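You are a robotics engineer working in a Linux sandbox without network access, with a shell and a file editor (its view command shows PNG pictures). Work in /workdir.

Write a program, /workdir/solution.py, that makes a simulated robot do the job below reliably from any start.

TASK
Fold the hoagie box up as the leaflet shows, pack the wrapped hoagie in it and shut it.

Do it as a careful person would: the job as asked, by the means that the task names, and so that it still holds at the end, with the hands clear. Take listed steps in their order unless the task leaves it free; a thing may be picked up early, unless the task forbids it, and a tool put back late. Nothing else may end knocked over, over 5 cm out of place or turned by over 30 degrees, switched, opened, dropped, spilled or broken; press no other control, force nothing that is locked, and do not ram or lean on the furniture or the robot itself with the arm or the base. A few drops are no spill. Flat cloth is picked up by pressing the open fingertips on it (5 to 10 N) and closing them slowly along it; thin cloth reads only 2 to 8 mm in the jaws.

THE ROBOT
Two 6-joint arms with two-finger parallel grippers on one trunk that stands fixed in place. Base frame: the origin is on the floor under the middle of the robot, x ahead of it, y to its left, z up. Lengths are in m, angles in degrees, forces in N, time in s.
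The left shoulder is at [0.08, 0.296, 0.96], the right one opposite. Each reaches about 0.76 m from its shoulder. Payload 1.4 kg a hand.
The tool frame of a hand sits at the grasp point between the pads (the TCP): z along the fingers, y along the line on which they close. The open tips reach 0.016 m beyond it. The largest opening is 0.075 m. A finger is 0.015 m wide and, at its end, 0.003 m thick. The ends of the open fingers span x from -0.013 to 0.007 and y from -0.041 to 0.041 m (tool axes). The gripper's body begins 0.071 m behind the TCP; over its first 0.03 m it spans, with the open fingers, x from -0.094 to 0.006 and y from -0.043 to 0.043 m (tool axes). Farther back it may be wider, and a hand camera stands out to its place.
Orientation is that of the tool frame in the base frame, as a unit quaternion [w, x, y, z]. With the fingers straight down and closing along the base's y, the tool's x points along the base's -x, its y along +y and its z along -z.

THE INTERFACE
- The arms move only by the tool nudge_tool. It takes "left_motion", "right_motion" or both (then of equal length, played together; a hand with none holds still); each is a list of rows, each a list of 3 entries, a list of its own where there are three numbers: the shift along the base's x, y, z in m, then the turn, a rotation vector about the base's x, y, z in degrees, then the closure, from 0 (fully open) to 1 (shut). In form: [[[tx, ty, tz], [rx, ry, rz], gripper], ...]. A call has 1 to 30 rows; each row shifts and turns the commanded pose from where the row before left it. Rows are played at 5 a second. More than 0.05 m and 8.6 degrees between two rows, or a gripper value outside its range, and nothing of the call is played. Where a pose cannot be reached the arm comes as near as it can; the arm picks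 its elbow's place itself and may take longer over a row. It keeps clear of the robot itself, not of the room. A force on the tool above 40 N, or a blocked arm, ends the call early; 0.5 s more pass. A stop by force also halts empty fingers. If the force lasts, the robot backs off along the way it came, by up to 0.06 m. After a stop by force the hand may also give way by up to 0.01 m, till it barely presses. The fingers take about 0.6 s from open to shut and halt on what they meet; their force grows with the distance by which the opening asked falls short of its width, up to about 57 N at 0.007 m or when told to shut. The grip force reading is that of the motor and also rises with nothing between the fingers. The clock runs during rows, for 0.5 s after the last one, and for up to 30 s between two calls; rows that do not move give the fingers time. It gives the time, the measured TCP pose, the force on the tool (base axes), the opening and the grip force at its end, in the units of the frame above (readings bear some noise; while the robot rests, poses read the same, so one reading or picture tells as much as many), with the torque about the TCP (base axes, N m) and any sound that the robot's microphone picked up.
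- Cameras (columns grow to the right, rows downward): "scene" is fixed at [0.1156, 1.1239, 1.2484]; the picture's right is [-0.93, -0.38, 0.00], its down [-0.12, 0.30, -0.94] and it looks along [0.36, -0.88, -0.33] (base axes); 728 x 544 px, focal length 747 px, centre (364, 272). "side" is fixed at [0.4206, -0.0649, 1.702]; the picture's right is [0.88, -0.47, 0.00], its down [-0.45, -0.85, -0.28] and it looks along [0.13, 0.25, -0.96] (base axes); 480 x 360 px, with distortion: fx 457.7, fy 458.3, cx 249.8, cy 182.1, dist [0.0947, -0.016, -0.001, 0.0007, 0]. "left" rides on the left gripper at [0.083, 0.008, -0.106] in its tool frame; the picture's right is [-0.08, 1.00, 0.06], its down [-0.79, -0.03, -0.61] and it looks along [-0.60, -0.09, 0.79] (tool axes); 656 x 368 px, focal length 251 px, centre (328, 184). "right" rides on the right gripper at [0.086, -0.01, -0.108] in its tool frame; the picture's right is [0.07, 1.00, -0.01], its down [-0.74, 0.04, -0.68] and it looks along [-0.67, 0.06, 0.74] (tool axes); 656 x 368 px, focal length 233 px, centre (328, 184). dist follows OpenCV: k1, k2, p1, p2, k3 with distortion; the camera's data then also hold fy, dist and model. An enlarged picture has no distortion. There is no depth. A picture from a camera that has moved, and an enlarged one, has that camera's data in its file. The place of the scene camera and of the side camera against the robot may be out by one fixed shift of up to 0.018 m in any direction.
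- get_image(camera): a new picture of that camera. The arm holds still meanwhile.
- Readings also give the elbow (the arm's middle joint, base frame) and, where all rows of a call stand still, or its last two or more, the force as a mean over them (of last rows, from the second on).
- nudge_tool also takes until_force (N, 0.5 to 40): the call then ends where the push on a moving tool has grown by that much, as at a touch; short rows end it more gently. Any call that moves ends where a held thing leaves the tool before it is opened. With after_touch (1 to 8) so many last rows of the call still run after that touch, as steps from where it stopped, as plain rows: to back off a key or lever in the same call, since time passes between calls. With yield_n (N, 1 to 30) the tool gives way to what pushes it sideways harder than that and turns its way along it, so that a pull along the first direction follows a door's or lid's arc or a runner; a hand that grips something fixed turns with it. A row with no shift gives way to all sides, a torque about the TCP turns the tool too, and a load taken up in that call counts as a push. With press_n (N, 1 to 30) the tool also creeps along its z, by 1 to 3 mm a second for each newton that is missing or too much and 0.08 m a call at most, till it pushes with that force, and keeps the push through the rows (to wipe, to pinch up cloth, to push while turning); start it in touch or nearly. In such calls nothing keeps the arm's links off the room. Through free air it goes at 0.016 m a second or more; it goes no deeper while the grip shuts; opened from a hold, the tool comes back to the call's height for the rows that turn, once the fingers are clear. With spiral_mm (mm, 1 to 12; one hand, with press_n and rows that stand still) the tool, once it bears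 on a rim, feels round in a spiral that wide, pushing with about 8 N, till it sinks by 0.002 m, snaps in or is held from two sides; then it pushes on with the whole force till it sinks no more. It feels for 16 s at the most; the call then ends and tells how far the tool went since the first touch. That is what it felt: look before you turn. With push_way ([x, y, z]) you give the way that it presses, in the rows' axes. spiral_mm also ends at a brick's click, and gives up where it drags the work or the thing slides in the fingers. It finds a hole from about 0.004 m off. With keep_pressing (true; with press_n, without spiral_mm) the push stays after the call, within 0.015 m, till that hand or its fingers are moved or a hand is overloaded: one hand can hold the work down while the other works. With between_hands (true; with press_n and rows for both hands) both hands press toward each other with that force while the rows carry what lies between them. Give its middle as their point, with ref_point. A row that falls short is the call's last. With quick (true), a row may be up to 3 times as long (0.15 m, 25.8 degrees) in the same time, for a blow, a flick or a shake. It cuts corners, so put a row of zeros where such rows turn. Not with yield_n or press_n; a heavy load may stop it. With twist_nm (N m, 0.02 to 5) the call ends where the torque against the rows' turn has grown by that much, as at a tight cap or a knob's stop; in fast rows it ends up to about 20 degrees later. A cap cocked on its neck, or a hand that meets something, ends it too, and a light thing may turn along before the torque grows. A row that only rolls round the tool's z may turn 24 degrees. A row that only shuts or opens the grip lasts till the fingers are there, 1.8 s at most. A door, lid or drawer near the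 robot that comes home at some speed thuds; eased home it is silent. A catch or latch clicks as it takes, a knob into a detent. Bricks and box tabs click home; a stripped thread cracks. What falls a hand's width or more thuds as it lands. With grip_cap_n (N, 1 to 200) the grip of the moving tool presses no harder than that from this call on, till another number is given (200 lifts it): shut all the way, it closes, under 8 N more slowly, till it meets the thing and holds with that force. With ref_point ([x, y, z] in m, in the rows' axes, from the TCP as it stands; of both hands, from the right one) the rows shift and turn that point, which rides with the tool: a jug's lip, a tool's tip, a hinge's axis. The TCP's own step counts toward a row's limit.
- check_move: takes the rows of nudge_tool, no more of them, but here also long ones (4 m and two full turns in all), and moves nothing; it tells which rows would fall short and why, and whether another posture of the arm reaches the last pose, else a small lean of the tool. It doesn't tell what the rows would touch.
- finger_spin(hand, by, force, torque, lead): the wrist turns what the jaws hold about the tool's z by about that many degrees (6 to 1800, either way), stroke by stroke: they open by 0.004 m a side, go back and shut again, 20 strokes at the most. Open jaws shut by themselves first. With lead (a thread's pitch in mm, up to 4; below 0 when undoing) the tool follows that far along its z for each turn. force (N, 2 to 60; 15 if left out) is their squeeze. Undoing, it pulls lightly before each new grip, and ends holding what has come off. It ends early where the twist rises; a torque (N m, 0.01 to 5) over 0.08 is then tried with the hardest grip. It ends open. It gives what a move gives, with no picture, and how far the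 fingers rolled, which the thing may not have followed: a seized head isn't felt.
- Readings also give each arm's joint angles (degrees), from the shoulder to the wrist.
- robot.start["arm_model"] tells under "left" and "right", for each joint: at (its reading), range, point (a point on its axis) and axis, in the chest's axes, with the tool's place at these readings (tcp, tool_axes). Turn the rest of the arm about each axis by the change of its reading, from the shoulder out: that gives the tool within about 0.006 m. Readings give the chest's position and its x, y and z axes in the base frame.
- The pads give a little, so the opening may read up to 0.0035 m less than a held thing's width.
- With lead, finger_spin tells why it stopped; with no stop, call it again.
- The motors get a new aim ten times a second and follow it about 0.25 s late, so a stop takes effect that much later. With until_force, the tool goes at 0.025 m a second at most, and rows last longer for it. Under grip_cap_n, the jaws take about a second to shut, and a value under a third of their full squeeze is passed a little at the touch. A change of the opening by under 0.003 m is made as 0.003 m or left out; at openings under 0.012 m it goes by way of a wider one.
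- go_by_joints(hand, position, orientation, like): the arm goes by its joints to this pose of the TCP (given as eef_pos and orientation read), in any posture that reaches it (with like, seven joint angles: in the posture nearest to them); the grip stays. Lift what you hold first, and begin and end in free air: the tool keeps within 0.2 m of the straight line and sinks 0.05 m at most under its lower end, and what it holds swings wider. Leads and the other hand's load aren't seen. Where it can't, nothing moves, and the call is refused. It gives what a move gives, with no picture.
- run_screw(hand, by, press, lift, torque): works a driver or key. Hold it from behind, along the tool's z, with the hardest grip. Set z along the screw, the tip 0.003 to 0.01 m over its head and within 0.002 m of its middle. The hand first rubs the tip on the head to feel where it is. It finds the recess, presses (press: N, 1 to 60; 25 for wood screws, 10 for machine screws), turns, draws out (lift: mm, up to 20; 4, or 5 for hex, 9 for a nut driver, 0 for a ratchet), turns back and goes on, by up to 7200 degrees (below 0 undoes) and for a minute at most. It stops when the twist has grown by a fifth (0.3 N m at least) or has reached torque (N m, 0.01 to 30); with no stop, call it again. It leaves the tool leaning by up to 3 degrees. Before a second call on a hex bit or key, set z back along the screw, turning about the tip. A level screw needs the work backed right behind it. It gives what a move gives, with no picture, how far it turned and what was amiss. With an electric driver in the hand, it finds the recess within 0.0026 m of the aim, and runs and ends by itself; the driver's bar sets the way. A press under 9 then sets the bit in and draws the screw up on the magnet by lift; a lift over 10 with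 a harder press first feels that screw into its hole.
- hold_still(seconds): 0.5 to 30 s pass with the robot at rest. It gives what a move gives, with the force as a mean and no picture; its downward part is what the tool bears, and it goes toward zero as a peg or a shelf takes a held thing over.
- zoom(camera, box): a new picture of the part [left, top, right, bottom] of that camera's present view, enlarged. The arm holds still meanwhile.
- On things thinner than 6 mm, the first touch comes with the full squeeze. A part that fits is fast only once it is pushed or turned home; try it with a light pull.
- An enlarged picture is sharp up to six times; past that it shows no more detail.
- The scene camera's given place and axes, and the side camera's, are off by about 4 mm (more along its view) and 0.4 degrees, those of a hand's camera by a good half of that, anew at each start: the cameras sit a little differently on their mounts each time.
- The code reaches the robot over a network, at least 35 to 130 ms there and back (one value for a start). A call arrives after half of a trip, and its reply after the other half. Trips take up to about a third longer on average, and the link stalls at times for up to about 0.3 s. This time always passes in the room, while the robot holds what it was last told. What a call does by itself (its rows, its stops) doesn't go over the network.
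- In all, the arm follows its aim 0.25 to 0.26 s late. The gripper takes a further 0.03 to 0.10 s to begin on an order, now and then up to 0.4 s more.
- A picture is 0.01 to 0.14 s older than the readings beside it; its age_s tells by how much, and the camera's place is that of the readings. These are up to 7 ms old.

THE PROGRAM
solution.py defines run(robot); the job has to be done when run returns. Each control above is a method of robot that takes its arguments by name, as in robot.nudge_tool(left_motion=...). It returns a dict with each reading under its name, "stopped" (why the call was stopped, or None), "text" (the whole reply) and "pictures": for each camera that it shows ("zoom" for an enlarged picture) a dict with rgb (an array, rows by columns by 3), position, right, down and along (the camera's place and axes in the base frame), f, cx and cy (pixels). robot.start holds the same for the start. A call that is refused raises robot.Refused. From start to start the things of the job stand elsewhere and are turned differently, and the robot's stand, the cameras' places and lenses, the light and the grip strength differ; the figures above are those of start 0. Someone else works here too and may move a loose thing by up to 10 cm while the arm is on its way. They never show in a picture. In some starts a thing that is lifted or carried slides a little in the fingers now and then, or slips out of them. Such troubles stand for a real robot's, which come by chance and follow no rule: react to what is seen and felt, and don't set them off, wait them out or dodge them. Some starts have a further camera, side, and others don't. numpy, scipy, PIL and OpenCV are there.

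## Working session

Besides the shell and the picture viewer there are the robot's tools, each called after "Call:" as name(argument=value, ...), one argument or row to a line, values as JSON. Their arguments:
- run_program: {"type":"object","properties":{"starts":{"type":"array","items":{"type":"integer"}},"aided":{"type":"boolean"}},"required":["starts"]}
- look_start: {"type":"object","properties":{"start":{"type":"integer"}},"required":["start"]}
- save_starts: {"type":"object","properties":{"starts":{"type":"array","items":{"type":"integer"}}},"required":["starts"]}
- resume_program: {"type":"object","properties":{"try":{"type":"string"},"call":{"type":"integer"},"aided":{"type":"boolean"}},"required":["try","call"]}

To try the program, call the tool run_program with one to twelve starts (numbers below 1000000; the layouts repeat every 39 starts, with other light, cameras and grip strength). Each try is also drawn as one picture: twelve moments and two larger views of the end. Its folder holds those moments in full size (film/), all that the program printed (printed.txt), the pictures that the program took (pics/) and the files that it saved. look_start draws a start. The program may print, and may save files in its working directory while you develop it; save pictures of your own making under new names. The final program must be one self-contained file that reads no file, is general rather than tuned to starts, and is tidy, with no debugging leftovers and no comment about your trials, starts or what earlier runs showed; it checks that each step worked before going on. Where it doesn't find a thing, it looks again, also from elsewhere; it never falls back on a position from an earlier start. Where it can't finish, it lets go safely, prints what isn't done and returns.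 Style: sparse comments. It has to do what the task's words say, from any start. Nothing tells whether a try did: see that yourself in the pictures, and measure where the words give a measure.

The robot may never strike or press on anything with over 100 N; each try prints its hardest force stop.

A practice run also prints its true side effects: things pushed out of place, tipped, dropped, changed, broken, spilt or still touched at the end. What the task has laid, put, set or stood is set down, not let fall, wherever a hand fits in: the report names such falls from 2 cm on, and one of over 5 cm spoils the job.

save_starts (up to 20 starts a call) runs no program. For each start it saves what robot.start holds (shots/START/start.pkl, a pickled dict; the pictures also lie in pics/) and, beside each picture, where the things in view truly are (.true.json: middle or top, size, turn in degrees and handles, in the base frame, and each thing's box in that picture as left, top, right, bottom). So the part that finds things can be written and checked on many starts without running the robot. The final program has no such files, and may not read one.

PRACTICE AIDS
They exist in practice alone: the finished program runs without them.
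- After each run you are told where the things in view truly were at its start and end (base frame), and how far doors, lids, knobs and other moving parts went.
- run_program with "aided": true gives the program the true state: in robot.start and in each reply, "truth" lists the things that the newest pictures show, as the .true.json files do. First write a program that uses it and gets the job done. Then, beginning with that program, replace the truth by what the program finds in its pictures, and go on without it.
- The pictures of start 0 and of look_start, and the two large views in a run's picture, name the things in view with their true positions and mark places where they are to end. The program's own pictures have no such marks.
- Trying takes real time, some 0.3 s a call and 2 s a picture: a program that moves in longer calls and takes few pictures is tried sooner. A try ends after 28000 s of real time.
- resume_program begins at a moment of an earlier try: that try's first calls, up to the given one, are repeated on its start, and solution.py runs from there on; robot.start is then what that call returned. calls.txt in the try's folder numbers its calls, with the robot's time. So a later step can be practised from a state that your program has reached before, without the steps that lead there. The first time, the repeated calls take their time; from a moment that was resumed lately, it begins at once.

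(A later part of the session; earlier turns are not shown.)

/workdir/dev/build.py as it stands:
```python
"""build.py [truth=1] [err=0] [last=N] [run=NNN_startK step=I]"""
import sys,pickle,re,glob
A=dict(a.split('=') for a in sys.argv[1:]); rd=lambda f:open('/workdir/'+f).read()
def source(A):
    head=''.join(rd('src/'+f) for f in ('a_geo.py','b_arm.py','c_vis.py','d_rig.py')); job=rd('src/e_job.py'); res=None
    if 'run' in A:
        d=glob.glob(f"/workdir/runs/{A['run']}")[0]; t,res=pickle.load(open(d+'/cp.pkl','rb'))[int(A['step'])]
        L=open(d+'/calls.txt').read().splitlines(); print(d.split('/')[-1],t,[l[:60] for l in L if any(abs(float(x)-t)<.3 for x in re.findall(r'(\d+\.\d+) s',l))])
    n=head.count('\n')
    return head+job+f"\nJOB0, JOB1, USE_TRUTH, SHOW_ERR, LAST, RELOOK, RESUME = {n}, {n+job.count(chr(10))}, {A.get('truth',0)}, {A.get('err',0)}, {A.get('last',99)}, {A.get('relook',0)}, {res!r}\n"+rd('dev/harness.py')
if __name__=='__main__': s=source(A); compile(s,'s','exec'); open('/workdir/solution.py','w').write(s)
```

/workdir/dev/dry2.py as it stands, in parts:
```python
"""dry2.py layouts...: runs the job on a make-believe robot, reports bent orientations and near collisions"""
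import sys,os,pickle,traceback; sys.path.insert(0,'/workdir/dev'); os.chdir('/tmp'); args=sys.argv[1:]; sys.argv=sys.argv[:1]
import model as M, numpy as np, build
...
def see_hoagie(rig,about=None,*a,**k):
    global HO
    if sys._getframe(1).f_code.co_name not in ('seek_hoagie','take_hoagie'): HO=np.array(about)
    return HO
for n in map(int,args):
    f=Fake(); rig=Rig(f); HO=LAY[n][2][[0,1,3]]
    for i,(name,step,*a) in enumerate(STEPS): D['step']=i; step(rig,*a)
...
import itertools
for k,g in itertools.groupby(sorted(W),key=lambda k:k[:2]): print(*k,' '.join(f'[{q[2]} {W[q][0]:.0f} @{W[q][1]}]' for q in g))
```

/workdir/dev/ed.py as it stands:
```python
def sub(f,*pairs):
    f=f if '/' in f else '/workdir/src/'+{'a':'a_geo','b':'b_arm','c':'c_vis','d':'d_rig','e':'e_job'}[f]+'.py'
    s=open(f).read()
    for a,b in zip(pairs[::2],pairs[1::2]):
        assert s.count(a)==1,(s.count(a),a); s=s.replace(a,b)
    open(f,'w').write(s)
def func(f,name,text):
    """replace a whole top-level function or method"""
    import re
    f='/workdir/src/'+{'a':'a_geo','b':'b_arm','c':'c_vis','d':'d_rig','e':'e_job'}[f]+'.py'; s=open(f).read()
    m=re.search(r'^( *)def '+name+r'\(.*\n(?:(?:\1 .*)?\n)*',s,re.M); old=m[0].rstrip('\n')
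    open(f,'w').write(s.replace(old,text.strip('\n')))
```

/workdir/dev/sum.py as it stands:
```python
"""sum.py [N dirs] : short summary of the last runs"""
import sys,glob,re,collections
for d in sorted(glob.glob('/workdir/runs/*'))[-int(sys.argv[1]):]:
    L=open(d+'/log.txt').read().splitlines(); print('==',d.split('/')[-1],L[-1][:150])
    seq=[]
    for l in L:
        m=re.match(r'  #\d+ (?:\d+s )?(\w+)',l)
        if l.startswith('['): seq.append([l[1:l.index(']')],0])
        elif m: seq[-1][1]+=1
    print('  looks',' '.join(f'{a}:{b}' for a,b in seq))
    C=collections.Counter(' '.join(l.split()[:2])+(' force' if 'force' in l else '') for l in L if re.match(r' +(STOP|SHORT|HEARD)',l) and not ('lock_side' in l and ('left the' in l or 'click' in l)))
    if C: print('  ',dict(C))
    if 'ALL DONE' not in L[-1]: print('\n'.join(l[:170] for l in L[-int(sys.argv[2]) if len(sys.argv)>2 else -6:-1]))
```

```bash
cd /workdir && python - <<'EOF'
import sys; sys.path.insert(0,'/workdir/dev')
from ed import *
sub('/workdir/dev/dry2.py',"""    if sys._getframe(1).f_code.co_name not in ('seek_hoagie','take_hoagie'): HO=np.array(about)
""","""    if sys._getframe(2).f_code.co_name=='park_hoagie': HO=np.r_[about[:3],0]
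    if a: HO=np.r_[rig.mean[:2],90,a[0]]
""","HO=LAY[n][2][[0,1,3]]","HO=np.r_[LAY[n][2][[0,1,3]],0]",
"for k,g in itertools","for k,g in () if os.environ.get('Q') else itertools")
EOF
time Q=1 python dev/dry2.py 8; python dev/build.py truth=1 err=1
```

```text
8 time 464
real	0m5.555s
user	0m5.674s
sys	0m0.060s
```

Call:
run_program(
  starts=[38,29,8,15,4,2],
  aided=true,
)

```text
start 38: the program ran to its end; ended at 672 s after 551 calls; force stops 0; side effects: none; picture: runs/088_start38/film.png
truly, at the start (base frame, m): hoagie box middle [0.337, 0.125, 0.749], turned -107.0 degrees; wrapped hoagie middle [0.497, -0.157, 0.77], turned -9.0 degrees; hoagie box inside top [0.341, 0.124, 0.751], turned -107.0 degrees; hoagie box front wall middle [0.258, 0.149, 0.749], turned to -0.0 degrees (shut 90.0, open 0.0); hoagie box back wall middle [0.417, 0.101, 0.749], turned to -0.0 degrees (shut 90.0, open 0.0); hoagie box left front ear middle [0.298, 0.278, 0.749], turned to -0.0 degrees (shut 90.0, open 0.0); hoagie box left outer wall middle [0.379, 0.265, 0.749], turned to -0.0 degrees (shut 90.0, open 0.0); hoagie box right front ear middle [0.22, 0.019, 0.749], turned to -0.0 degrees (shut 90.0, open 0.0); hoagie box right outer wall middle [0.295, -0.015, 0.749], turned to 0.0 degrees (shut 90.0, open 0.0); hoagie box left wall top middle [0.389, 0.298, 0.749], turned to 0.0 degrees (shut 90.0, open 0.0); hoagie box left back ear middle [0.454, 0.231, 0.749], turned to 0.0 degrees (shut 90.0, open 0.0); hoagie box right back ear middle [0.376, -0.028, 0.749], turned to 0.0 degrees (shut 90.0, open 0.0); hoagie box right wall top middle [0.285, -0.048, 0.749], turned to 0.0 degrees (shut 90.0, open 0.0); hoagie box lid middle [0.495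, 0.078, 0.749], turned to -0.0 degrees (shut 90.0, open 0.0); hoagie box left inner wall middle [0.398, 0.33, 0.749], turned to 0.0 degrees (shut 90.0, open 0.0); hoagie box right inner wall middle [0.276, -0.08, 0.749], turned to 0.0 degrees (shut 90.0, open 0.0)
truly, at the end (base frame, m): hoagie box middle [0.397, -0.001, 0.749], turned -85.0 degrees; wrapped hoagie middle [0.392, 0.0, 0.773], turned 92.0 degrees; hoagie box inside top [0.401, -0.001, 0.751], turned -85.0 degrees; hoagie box right wall top middle [0.406, -0.114, 0.811], turned to 80.3 degrees (shut 90.0, open 0.0); hoagie box left wall top middle [0.388, 0.111, 0.811], turned to 81.0 degrees (shut 90.0, open 0.0); hoagie box right outer wall middle [0.407, -0.117, 0.78], turned to 89.6 degrees (shut 90.0, open 0.0); hoagie box right front ear middle [0.377, -0.116, 0.779], turned to 89.5 degrees (shut 90.0, open 0.0); hoagie box left outer wall middle [0.388, 0.114, 0.78], turned to 89.6 degrees (shut 90.0, open 0.0); hoagie box right inner wall middle [0.406, -0.11, 0.781], turned to 98.9 degrees (shut 90.0, open 0.0); hoagie box right lid wing middle [0.407, -0.103, 0.786], turned to 96.0 degrees (shut 90.0, open 0.0); hoagie box left front ear middle [0.358, 0.108, 0.779], turned to 89.5 degrees (shut 90.0, open 0.0); hoagie box left inner wall middle [0.388, 0.107, 0.781], turned to 98.2 degrees (shut 90.0, open 0.0); hoagie box left lid wing middle [0.39, 0.101, 0.786], turned to 94.7 degrees (shut 90.0, open 0.0); hoagie box right back ear middle [0.435, -0.111, 0.778], turned to 89.5 degrees (shut 90.0, open 0.0); hoagie box left back ear middle [0.417, 0.113, 0.778], turned to 89.5 degrees (shut 90.0, open 0.0); hoagie box lid middle [0.398, -0.001, 0.808], turned to 91.5 degrees (shut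 90.0, open 0.0)
truly, parts that move: hoagie box front wall turns from 90 (shut) to 0 (open) degrees: -0 at the start, -5.8 to 107.2 on the way, 89.3 at the end; hoagie box back wall turns from 90 (shut) to 0 (open) degrees: -0 at the start, -0.3 to 160.9 on the way, 91.1 at the end; hoagie box left front ear turns from 90 (shut) to 0 (open) degrees: -0 at the start, -0 to 150.5 on the way, 89.5 at the end; hoagie box left outer wall turns from 90 (shut) to 0 (open) degrees: -0 at the start, -7.5 to 90 on the way, 89.6 at the end; hoagie box right front ear turns from 90 (shut) to 0 (open) degrees: -0 at the start, -0 to 148.5 on the way, 89.5 at the end; hoagie box right outer wall turns from 90 (shut) to 0 (open) degrees: 0 at the start, -3.8 to 90 on the way, 89.6 at the end; hoagie box left wall top turns from 90 (shut) to 0 (open) degrees: 0 at the start, -0.5 to 81.4 on the way, 81 at the end; hoagie box left back ear turns from 90 (shut) to 0 (open) degrees: 0 at the start, -76.9 to 140 on the way, 89.5 at the end

start 29: the program ran to its end; ended at 759 s after 649 calls; force stops 0; side effects: none; picture: runs/088_start29/film.png
truly, at the start (base frame, m): hoagie box middle [0.304, 0.204, 0.745], turned -89.0 degrees; wrapped hoagie middle [0.553, -0.054, 0.766], turned 15.0 degrees; hoagie box inside top [0.308, 0.204, 0.746], turned -89.0 degrees; hoagie box left back ear middle [0.382, 0.341, 0.745], turned to 0.0 degrees (shut 90.0, open 0.0); hoagie box left outer wall middle [0.3, 0.35, 0.745], turned to -0.0 degrees (shut 90.0, open 0.0); hoagie box left wall top middle [0.299, 0.384, 0.745], turned to 0.0 degrees (shut 90.0, open 0.0); hoagie box back wall middle [0.387, 0.205, 0.745], turned to -0.0 degrees (shut 90.0,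 open 0.0); hoagie box left lid wing middle [0.465, 0.334, 0.745], turned to 0.0 degrees (shut 90.0, open 0.0); hoagie box left inner wall middle [0.299, 0.417, 0.745], turned to 0.0 degrees (shut 90.0, open 0.0); hoagie box left front ear middle [0.219, 0.337, 0.745], turned to -0.0 degrees (shut 90.0, open 0.0); hoagie box lid middle [0.468, 0.207, 0.745], turned to -0.0 degrees (shut 90.0, open 0.0); hoagie box front wall middle [0.221, 0.202, 0.745], turned to -0.0 degrees (shut 90.0, open 0.0); hoagie box tuck flap middle [0.546, 0.209, 0.745], turned to -0.0 degrees (shut 90.0, open 0.0); hoagie box right back ear middle [0.388, 0.07, 0.745], turned to 0.0 degrees (shut 90.0, open 0.0); hoagie box right outer wall middle [0.307, 0.057, 0.745], turned to 0.0 degrees (shut 90.0, open 0.0); hoagie box right lid wing middle [0.471, 0.08, 0.745], turned to 0.0 degrees (shut 90.0, open 0.0)
truly, at the end (base frame, m): hoagie box middle [0.384, -0.015, 0.745], turned -83.0 degrees; wrapped hoagie middle [0.381, -0.005, 0.769], turned 91.0 degrees; hoagie box inside top [0.387, -0.015, 0.746], turned -83.0 degrees; hoagie box right wall top middle [0.397, -0.127, 0.807], turned to 80.2 degrees (shut 90.0, open 0.0); hoagie box left wall top middle [0.37, 0.097, 0.807], turned to 79.9 degrees (shut 90.0, open 0.0); hoagie box right outer wall middle [0.397, -0.13, 0.776], turned to 89.6 degrees (shut 90.0, open 0.0); hoagie box right front ear middle [0.367, -0.131, 0.774], turned to 89.5 degrees (shut 90.0, open 0.0); hoagie box left outer wall middle [0.37, 0.1, 0.776], turned to 89.6 degrees (shut 90.0, open 0.0); hoagie box left front ear middle [0.341, 0.093, 0.774], turned to 89.5 degrees (shut 90.0, open 0.0); hoagie box right inner wall middle [0.396, -0.123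, 0.777], turned to 99.0 degrees (shut 90.0, open 0.0); hoagie box left inner wall middle [0.371, 0.093, 0.777], turned to 99.3 degrees (shut 90.0, open 0.0); hoagie box right lid wing middle [0.397, -0.117, 0.781], turned to 95.1 degrees (shut 90.0, open 0.0); hoagie box left lid wing middle [0.373, 0.088, 0.781], turned to 93.1 degrees (shut 90.0, open 0.0); hoagie box left back ear middle [0.399, 0.1, 0.774], turned to 89.5 degrees (shut 90.0, open 0.0); hoagie box right back ear middle [0.426, -0.124, 0.774], turned to 89.5 degrees (shut 90.0, open 0.0); hoagie box lid middle [0.384, -0.015, 0.804], turned to 91.5 degrees (shut 90.0, open 0.0)
truly, parts that move: hoagie box left back ear turns from 90 (shut) to 0 (open) degrees: 0 at the start, -75.9 to 139.1 on the way, 89.5 at the end; hoagie box left outer wall turns from 90 (shut) to 0 (open) degrees: -0 at the start, -7.8 to 90.3 on the way, 89.6 at the end; hoagie box left wall top turns from 90 (shut) to 0 (open) degrees: 0 at the start, 0 to 85.7 on the way, 79.9 at the end; hoagie box back wall turns from 90 (shut) to 0 (open) degrees: -0 at the start, -0.5 to 160.3 on the way, 91.1 at the end; hoagie box left lid wing turns from 90 (shut) to 0 (open) degrees: 0 at the start, -13.3 to 162.8 on the way, 93.1 at the end; hoagie box left inner wall turns from 90 (shut) to 0 (open) degrees: 0 at the start, 0 to 109.5 on the way, 99.3 at the end; hoagie box left front ear turns from 90 (shut) to 0 (open) degrees: -0 at the start, -0 to 149 on the way, 89.5 at the end; hoagie box lid turns from 90 (shut) to 0 (open) degrees: -0 at the start, -30.5 to 91.5 on the way, 91.5 at the end

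start 8: the program ran to its end; ended at 832 s after 664 calls; force stops 0; side effects: none; picture: runs/088_start8/film.png
truly, at the start (base frame, m): hoagie box middle [0.441, 0.307, 0.736], turned -125.0 degrees; wrapped hoagie middle [0.677, 0.005, 0.757], turned -2.0 degrees; hoagie box inside top [0.445, 0.304, 0.737], turned -125.0 degrees; hoagie box right front ear middle [0.297, 0.243, 0.736], turned to -0.0 degrees (shut 90.0, open 0.0); hoagie box right outer wall middle [0.357, 0.187, 0.736], turned to -0.0 degrees (shut 90.0, open 0.0); hoagie box front wall middle [0.374, 0.355, 0.736], turned to -0.0 degrees (shut 90.0, open 0.0); hoagie box right wall top middle [0.337, 0.159, 0.736], turned to 0.0 degrees (shut 90.0, open 0.0); hoagie box right inner wall middle [0.318, 0.132, 0.736], turned to 0.0 degrees (shut 90.0, open 0.0); hoagie box right back ear middle [0.43, 0.149, 0.736], turned to 0.0 degrees (shut 90.0, open 0.0); hoagie box back wall middle [0.509, 0.259, 0.736], turned to -0.0 degrees (shut 90.0, open 0.0); hoagie box left front ear middle [0.453, 0.464, 0.736], turned to -0.0 degrees (shut 90.0, open 0.0); hoagie box right lid wing middle [0.503, 0.108, 0.736], turned to 0.0 degrees (shut 90.0, open 0.0); hoagie box left outer wall middle [0.526, 0.426, 0.736], turned to -0.0 degrees (shut 90.0, open 0.0); hoagie box lid middle [0.576, 0.212, 0.736], turned to -0.0 degrees (shut 90.0, open 0.0); hoagie box left wall top middle [0.545, 0.454, 0.736], turned to 0.0 degrees (shut 90.0, open 0.0); hoagie box left back ear middle [0.586, 0.37, 0.736], turned to 0.0 degrees (shut 90.0, open 0.0)
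truly, at the end (base frame, m): hoagie box middle [0.39, -0.012, 0.736], turned -84.0 degrees; wrapped hoagie middle [0.388, -0.004, 0.76], turned 90.0 degrees; hoagie box inside top [0.394, -0.011, 0.737], turned -84.0 degrees; hoagie box right wall top middle [0.402, -0.124, 0.798], turned to 80.1 degrees (shut 90.0, open 0.0); hoagie box left wall top middle [0.379, 0.1, 0.798], turned to 79.6 degrees (shut 90.0, open 0.0); hoagie box right outer wall middle [0.403, -0.127, 0.767], turned to 89.6 degrees (shut 90.0, open 0.0); hoagie box left outer wall middle [0.378, 0.104, 0.767], turned to 89.6 degrees (shut 90.0, open 0.0); hoagie box right inner wall middle [0.402, -0.12, 0.768], turned to 99.2 degrees (shut 90.0, open 0.0); hoagie box left front ear middle [0.349, 0.097, 0.765], turned to 89.5 degrees (shut 90.0, open 0.0); hoagie box right lid wing middle [0.403, -0.113, 0.772], turned to 95.9 degrees (shut 90.0, open 0.0); hoagie box left inner wall middle [0.379, 0.097, 0.768], turned to 99.6 degrees (shut 90.0, open 0.0); hoagie box left lid wing middle [0.381, 0.09, 0.772], turned to 95.6 degrees (shut 90.0, open 0.0); hoagie box right back ear middle [0.431, -0.12, 0.765], turned to 89.5 degrees (shut 90.0, open 0.0); hoagie box left back ear middle [0.407, 0.103, 0.765], turned to 89.5 degrees (shut 90.0, open 0.0); hoagie box lid middle [0.391, -0.012, 0.795], turned to 91.5 degrees (shut 90.0, open 0.0); hoagie box front wall middle [0.338, -0.017, 0.766], turned to 89.3 degrees (shut 90.0, open 0.0)
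truly, parts that move: hoagie box right front ear turns from 90 (shut) to 0 (open) degrees: -0 at the start, -0 to 146 on the way, 89.5 at the end; hoagie box right outer wall turns from 90 (shut) to 0 (open) degrees: -0 at the start, -2.7 to 89.9 on the way, 89.6 at the end; hoagie box front wall turns from 90 (shut) to 0 (open) degrees: -0 at the start, -7.6 to 107.3 on the way, 89.3 at the end; hoagie box right wall top turns from 90 (shut) to 0 (open) degrees: 0 at the start, -3.1 to 94.1 on the way, 80.1 at the end; hoagie box right inner wall turns from 90 (shut) to 0 (open) degrees: 0 at the start, -1.2 to 109.5 on the way, 99.2 at the end; hoagie box right back ear turns from 90 (shut) to 0 (open) degrees: 0 at the start, -69.9 to 150.1 on the way, 89.5 at the end; hoagie box back wall turns from 90 (shut) to 0 (open) degrees: -0 at the start, -1.3 to 158.4 on the way, 91.1 at the end; hoagie box left front ear turns from 90 (shut) to 0 (open) degrees: -0 at the start, -0 to 148.1 on the way, 89.5 at the end

start 15: the program ran to its end; ended at 721 s after 593 calls; force stops 0; side effects: none; picture: runs/088_start15/film.png
truly, at the start (base frame, m): hoagie box middle [0.48, 0.209, 0.745], turned -72.0 degrees; wrapped hoagie middle [0.723, -0.004, 0.766], turned -5.0 degrees; hoagie box inside top [0.484, 0.21, 0.747], turned -72.0 degrees; hoagie box left front ear middle [0.361, 0.313, 0.745], turned to -0.0 degrees (shut 90.0, open 0.0); hoagie box front wall middle [0.401, 0.183, 0.745], turned to -0.0 degrees (shut 90.0, open 0.0); hoagie box left outer wall middle [0.435, 0.348, 0.745], turned to -0.0 degrees (shut 90.0, open 0.0); hoagie box left wall top middle [0.425, 0.38, 0.745], turned to 0.0 degrees (shut 90.0, open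 0.0); hoagie box right front ear middle [0.444, 0.055, 0.745], turned to -0.0 degrees (shut 90.0, open 0.0); hoagie box left inner wall middle [0.415, 0.412, 0.745], turned to 0.0 degrees (shut 90.0, open 0.0); hoagie box left back ear middle [0.516, 0.363, 0.745], turned to 0.0 degrees (shut 90.0, open 0.0); hoagie box right wall top middle [0.535, 0.037, 0.745], turned to 0.0 degrees (shut 90.0, open 0.0); hoagie box right inner wall middle [0.545, 0.005, 0.745], turned to 0.0 degrees (shut 90.0, open 0.0); hoagie box back wall middle [0.559, 0.234, 0.745], turned to -0.0 degrees (shut 90.0, open 0.0); hoagie box right outer wall middle [0.525, 0.069, 0.745], turned to -0.0 degrees (shut 90.0, open 0.0); hoagie box left lid wing middle [0.598, 0.38, 0.745], turned to 0.0 degrees (shut 90.0, open 0.0); hoagie box lid middle [0.637, 0.259, 0.745], turned to -0.0 degrees (shut 90.0, open 0.0)
truly, at the end (base frame, m): hoagie box middle [0.427, -0.012, 0.745], turned -84.0 degrees; wrapped hoagie middle [0.418, -0.001, 0.769], turned 91.0 degrees; hoagie box inside top [0.431, -0.012, 0.747], turned -84.0 degrees; hoagie box right wall top middle [0.438, -0.124, 0.807], turned to 80.2 degrees (shut 90.0, open 0.0); hoagie box left wall top middle [0.415, 0.1, 0.807], turned to 80.2 degrees (shut 90.0, open 0.0); hoagie box left outer wall middle [0.415, 0.103, 0.776], turned to 89.6 degrees (shut 90.0, open 0.0); hoagie box right outer wall middle [0.438, -0.127, 0.776], turned to 89.6 degrees (shut 90.0, open 0.0); hoagie box right front ear middle [0.408, -0.127, 0.774], turned to 89.5 degrees (shut 90.0, open 0.0); hoagie box right inner wall middle [0.438, -0.12, 0.777], turned to 99.0 degrees (shut 90.0, open 0.0); hoagie box left front ear middle [0.386, 0.097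, 0.774], turned to 89.5 degrees (shut 90.0, open 0.0); hoagie box left inner wall middle [0.416, 0.096, 0.777], turned to 99.0 degrees (shut 90.0, open 0.0); hoagie box left lid wing middle [0.417, 0.092, 0.782], turned to 90.8 degrees (shut 90.0, open 0.0); hoagie box right lid wing middle [0.438, -0.114, 0.782], turned to 96.2 degrees (shut 90.0, open 0.0); hoagie box left back ear middle [0.444, 0.103, 0.774], turned to 89.5 degrees (shut 90.0, open 0.0); hoagie box right back ear middle [0.467, -0.121, 0.774], turned to 89.5 degrees (shut 90.0, open 0.0); hoagie box lid middle [0.427, -0.012, 0.804], turned to 91.5 degrees (shut 90.0, open 0.0)
truly, parts that move: hoagie box left front ear turns from 90 (shut) to 0 (open) degrees: -0 at the start, -0 to 143.4 on the way, 89.5 at the end; hoagie box front wall turns from 90 (shut) to 0 (open) degrees: -0 at the start, -5.7 to 106.8 on the way, 89.2 at the end; hoagie box left outer wall turns from 90 (shut) to 0 (open) degrees: -0 at the start, -4.7 to 90 on the way, 89.6 at the end; hoagie box left wall top turns from 90 (shut) to 0 (open) degrees: 0 at the start, -1.1 to 93.9 on the way, 80.2 at the end; hoagie box right front ear turns from 90 (shut) to 0 (open) degrees: -0 at the start, -0 to 144.9 on the way, 89.5 at the end; hoagie box left inner wall turns from 90 (shut) to 0 (open) degrees: 0 at the start, 0 to 110.2 on the way, 99 at the end; hoagie box left back ear turns from 90 (shut) to 0 (open) degrees: 0 at the start, -75.5 to 141.7 on the way, 89.5 at the end; hoagie box right wall top turns from 90 (shut) to 0 (open) degrees: 0 at the start, -2 to 94.5 on the way, 80.2 at the end

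start 4: the program ran to its end; ended at 743 s after 633 calls; force stops 0; side effects: none; picture: runs/088_start4/film.png
truly, at the start (base frame, m): hoagie box middle [0.457, 0.195, 0.747], turned -52.0 degrees; wrapped hoagie middle [0.648, -0.074, 0.768], turned -18.0 degrees; hoagie box inside top [0.46, 0.198, 0.749], turned -52.0 degrees; hoagie box left front ear middle [0.309, 0.251, 0.747], turned to -0.0 degrees (shut 90.0, open 0.0); hoagie box left outer wall middle [0.366, 0.31, 0.747], turned to -0.0 degrees (shut 90.0, open 0.0); hoagie box left wall top middle [0.345, 0.337, 0.747], turned to 0.0 degrees (shut 90.0, open 0.0); hoagie box front wall middle [0.392, 0.144, 0.747], turned to -0.0 degrees (shut 90.0, open 0.0); hoagie box left inner wall middle [0.325, 0.363, 0.747], turned to 0.0 degrees (shut 90.0, open 0.0); hoagie box left back ear middle [0.437, 0.352, 0.747], turned to 0.0 degrees (shut 90.0, open 0.0); hoagie box back wall middle [0.522, 0.247, 0.747], turned to -0.0 degrees (shut 90.0, open 0.0); hoagie box left lid wing middle [0.507, 0.397, 0.747], turned to 0.0 degrees (shut 90.0, open 0.0); hoagie box right front ear middle [0.477, 0.038, 0.747], turned to -0.0 degrees (shut 90.0, open 0.0); hoagie box lid middle [0.586, 0.297, 0.747], turned to -0.0 degrees (shut 90.0, open 0.0); hoagie box right outer wall middle [0.548, 0.08, 0.747], turned to 0.0 degrees (shut 90.0, open 0.0); hoagie box right back ear middle [0.605, 0.14, 0.747], turned to 0.0 degrees (shut 90.0, open 0.0); hoagie box right wall top middle [0.569, 0.054, 0.747], turned to 0.0 degrees (shut 90.0, open 0.0)
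truly, at the end (base frame, m): hoagie box middle [0.405, -0.013, 0.747], turned -85.0 degrees; wrapped hoagie middle [0.404, -0.012, 0.771], turned 92.0 degrees; hoagie box inside top [0.409, -0.013, 0.749], turned -85.0 degrees; hoagie box lid middle [0.473, -0.007, 0.857], turned to -15.4 degrees (shut 90.0, open 0.0); hoagie box front wall middle [0.353, -0.017, 0.778], turned to 89.0 degrees (shut 90.0, open 0.0); hoagie box right wall top middle [0.415, -0.125, 0.809], turned to 80.7 degrees (shut 90.0, open 0.0); hoagie box back wall middle [0.458, -0.009, 0.778], turned to 88.9 degrees (shut 90.0, open 0.0); hoagie box right inner wall middle [0.414, -0.122, 0.779], turned to 98.5 degrees (shut 90.0, open 0.0); hoagie box tuck flap middle [0.496, -0.006, 0.932], turned to -0.4 degrees (shut 90.0, open 0.0); hoagie box right outer wall middle [0.415, -0.129, 0.778], turned to 89.6 degrees (shut 90.0, open 0.0); hoagie box right front ear middle [0.385, -0.128, 0.777], turned to 89.5 degrees (shut 90.0, open 0.0); hoagie box right lid wing middle [0.484, -0.134, 0.857], turned to 0.0 degrees (shut 90.0, open 0.0); hoagie box right back ear middle [0.445, -0.123, 0.777], turned to 89.5 degrees (shut 90.0, open 0.0); hoagie box left lid wing middle [0.463, 0.119, 0.857], turned to 1.6 degrees (shut 90.0, open 0.0); hoagie box left wall top middle [0.396, 0.099, 0.809], turned to 80.4 degrees (shut 90.0, open 0.0); hoagie box left outer wall middle [0.396, 0.103, 0.778], turned to 89.6 degrees (shut 90.0, open 0.0)
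truly, parts that move: hoagie box left front ear turns from 90 (shut) to 0 (open) degrees: -0 at the start, -0 to 147.7 on the way, 89.5 at the end; hoagie box left outer wall turns from 90 (shut) to 0 (open) degrees: -0 at the start, -4 to 90 on the way, 89.6 at the end; hoagie box left wall top turns from 90 (shut) to 0 (open) degrees: 0 at the start, -0.3 to 86.3 on the way, 80.4 at the end; hoagie box front wall turns from 90 (shut) to 0 (open) degrees: -0 at the start, -7.7 to 107.2 on the way, 89 at the end; hoagie box left inner wall turns from 90 (shut) to 0 (open) degrees: 0 at the start, 0 to 109.8 on the way, 98.9 at the end; hoagie box left back ear turns from 90 (shut) to 0 (open) degrees: 0 at the start, -76.7 to 144.6 on the way, 89.5 at the end; hoagie box back wall turns from 90 (shut) to 0 (open) degrees: -0 at the start, -0.5 to 160.6 on the way, 88.9 at the end; hoagie box left lid wing turns from 90 (shut) to 0 (open) degrees: 0 at the start, -13.2 to 50.3 on the way, 1.6 at the end

start 2: the program ran to its end; ended at 745 s after 628 calls; force stops 0; side effects: hoagie box lid is still touched; hoagie box flap is still touched; hoagie box right side is still touched; picture: runs/088_start2/film.png
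truly, at the start (base frame, m): hoagie box middle [0.476, 0.092, 0.746], turned -89.0 degrees; wrapped hoagie middle [0.637, -0.142, 0.767], turned 20.0 degrees; hoagie box inside top [0.48, 0.092, 0.747], turned -89.0 degrees; hoagie box left front ear middle [0.393, 0.227, 0.746], turned to -0.0 degrees (shut 90.0, open 0.0); hoagie box front wall middle [0.393, 0.091, 0.746], turned to -0.0 degrees (shut 90.0, open 0.0); hoagie box left outer wall middle [0.475, 0.239, 0.746], turned to -0.0 degrees (shut 90.0, open 0.0); hoagie box left wall top middle [0.474, 0.272, 0.746], turned to 0.0 degrees (shut 90.0, open 0.0); hoagie box left inner wall middle [0.474, 0.306, 0.746], turned to 0.0 degrees (shut 90.0, open 0.0); hoagie box left back ear middle [0.556, 0.228, 0.746], turned to 0.0 degrees (shut 90.0, open 0.0); hoagie box back wall middle [0.559, 0.093, 0.746], turned to -0.0 degrees (shut 90.0, open 0.0); hoagie box right front ear middle [0.396, -0.044, 0.746], turned to -0.0 degrees (shut 90.0, open 0.0); hoagie box right outer wall middle [0.478, -0.054, 0.746], turned to 0.0 degrees (shut 90.0, open 0.0); hoagie box left lid wing middle [0.639, 0.221, 0.746], turned to 0.0 degrees (shut 90.0, open 0.0); hoagie box right wall top middle [0.478, -0.088, 0.746], turned to 0.0 degrees (shut 90.0, open 0.0); hoagie box lid middle [0.641, 0.094, 0.746], turned to -0.0 degrees (shut 90.0, open 0.0); hoagie box right back ear middle [0.559, -0.043, 0.746], turned to 0.0 degrees (shut 90.0, open 0.0)
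truly, at the end (base frame, m): hoagie box middle [0.288, -0.046, 0.771], turned -150.0 degrees; wrapped hoagie middle [0.414, -0.215, 0.767], turned 98.0 degrees; hoagie box inside top [0.29, -0.049, 0.773], turned -150.0 degrees; hoagie box left lid wing middle [0.401, -0.03, 0.89], turned to 68.7 degrees (shut 90.0, open 0.0); hoagie box lid middle [0.314, -0.104, 0.88], turned to -8.7 degrees (shut 90.0, open 0.0); hoagie box tuck flap middle [0.303, -0.092, 0.94], turned to 77.6 degrees (shut 90.0, open 0.0); hoagie box left wall top middle [0.384, 0.006, 0.839], turned to 86.1 degrees (shut 90.0, open 0.0); hoagie box left inner wall middle [0.382, 0.006, 0.809], turned to 93.2 degrees (shut 90.0, open 0.0); hoagie box left back ear middle [0.399, -0.017, 0.805], turned to 89.5 degrees (shut 90.0, open 0.0); hoagie box back wall middle [0.313, -0.093, 0.799], turned to 91.3 degrees (shut 90.0, open 0.0); hoagie box left outer wall middle [0.388, 0.01, 0.809], turned to 89.6 degrees (shut 90.0, open 0.0); hoagie box left front ear middle [0.37, 0.034, 0.809], turned to 89.5 degrees (shut 90.0, open 0.0); hoagie box front wall middle [0.261, -0.002, 0.805], turned to 89.5 degrees (shut 90.0, open 0.0); hoagie box right lid wing middle [0.206, -0.143, 0.877], turned to 68.3 degrees (shut 90.0, open 0.0); hoagie box right wall top middle [0.19, -0.106, 0.826], turned to 89.0 degrees (shut 90.0, open 0.0); hoagie box right inner wall middle [0.194, -0.102, 0.796], turned to 90.3 degrees (shut 90.0, open 0.0)
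truly, parts that move: hoagie box left front ear turns from 90 (shut) to 0 (open) degrees: -0 at the start, -0 to 145.9 on the way, 89.5 at the end; hoagie box front wall turns from 90 (shut) to 0 (open) degrees: -0 at the start, -6.8 to 107.1 on the way, 89.5 at the end; hoagie box left outer wall turns from 90 (shut) to 0 (open) degrees: -0 at the start, -5.8 to 90 on the way, 89.6 at the end; hoagie box left wall top turns from 90 (shut) to 0 (open) degrees: 0 at the start, -2.7 to 87.1 on the way, 86.1 at the end; hoagie box left inner wall turns from 90 (shut) to 0 (open) degrees: 0 at the start, 0 to 109.2 on the way, 93.2 at the end; hoagie box left back ear turns from 90 (shut) to 0 (open) degrees: 0 at the start, -76.8 to 140 on the way, 89.5 at the end; hoagie box back wall turns from 90 (shut) to 0 (open) degrees: -0 at the start, -0.5 to 160.6 on the way, 91.3 at the end; hoagie box right front ear turns from 90 (shut) to 0 (open) degrees: -0 at the start, -0 to 147.5 on the way, 89.5 at the end
```

```bash
cd /workdir && python dev/sum.py 6
```

```text
== 088_start15 ALL DONE 721s
  looks 0:1 1:5 2:3 3:2 4:2 5:3 6:4 7:2 8:3 9:1 10:3 11:1 12:5 13:1 14:4 15:1 16:11 17:3 18:1 19:3 20:1
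   {'STOP park_hoagie:133': 1}
== 088_start2 FAILED [19] the tuck flap did not go in behind the front wall 745s
  looks 0:1 1:3 2:3 3:2 4:2 5:3 6:4 7:2 8:3 9:1 10:3 11:1 12:5 13:1 14:3 15:1 16:10 17:3 18:1 19:10
   {'SHORT draw_lid:710': 2, 'SHORT draw_lid:711': 2, 'SHORT draw_lid:712': 1, 'SHORT draw_lid:714': 1, 'STOP tuck_in:731': 1, 'SHORT tuck_in:735': 1, 'SHORT let_go_of_lid:720': 1}
  #76 737s tuck_in:732 x=311 y=169 L=5 T=143 lw=69 rt=89 ERR x+13 y-4 yaw+6 F-5 L+26 T-34
    SHORT tuck_in:735 right  (row 12: the arm would meet the robot's body; short by 0.005 m and 6.0 degrees)
  #77 741s tuck_in:736 pit=-13 yaw=-1 L=20 T=164 lt=86 li=93 ERR pit+10 B+7 L+65 T-93
    SHORT let_go_of_lid:720 right 1 (row 1: the arm would meet the robot's body; short by 0.019 m and 1.0 degrees)
  #78 745s tuck_in:741 x=284 y=-46 z=25 roll=3 pit=3 yaw=-59 L=-9 T=78 ERR x+22 y+197 z-25 roll-4 pit-3 yaw+58 L+18 T+7
== 088_start29 ALL DONE 759s
  looks 0:1 1:3 2:3 3:2 4:2 5:3 6:4 7:2 8:3 9:1 10:3 11:1 12:5 13:1 14:3 15:0 16:17 17:3 18:1 19:3 20:1
   {'SHORT start_side_wall:474': 1}
== 088_start38 ALL DONE 672s
  looks 0:1 1:3 2:3 3:2 4:2 5:3 6:4 7:2 8:3 9:1 10:3 11:1 12:5 13:1 14:4 15:1 16:9 17:3 18:1 19:3 20:1
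== 088_start4 FAILED [16] the hoagie could not be put in the box 743s
  looks 0:1 1:3 2:8 3:2 4:2 5:3 6:4 7:3 8:3 9:1 10:3 11:1 12:5 13:0 14:4 15:0 16:18
  #75 hoagie [403 -20 91] err [-0 -5 1 1]
  #76 hoagie [416 11 100] err [17 12 -7 9]
  #77 hoagie [405 -19 92] err [0 -7 2 1]
  #78 hoagie [412 14 102] err [14 13 -3 10]
  #79 hoagie [402 -20 94] err [-1 -6 2 2]
== 088_start8 ALL DONE 831s
  looks 0:1 1:5 2:3 3:2 4:2 5:3 6:4 7:2 8:3 9:1 10:3 11:1 12:5 13:3 14:4 15:1 16:17 17:3 18:1 19:3 20:1
   {'STOP park_hoagie:133': 1, 'STOP tuck_in:735': 1}
```

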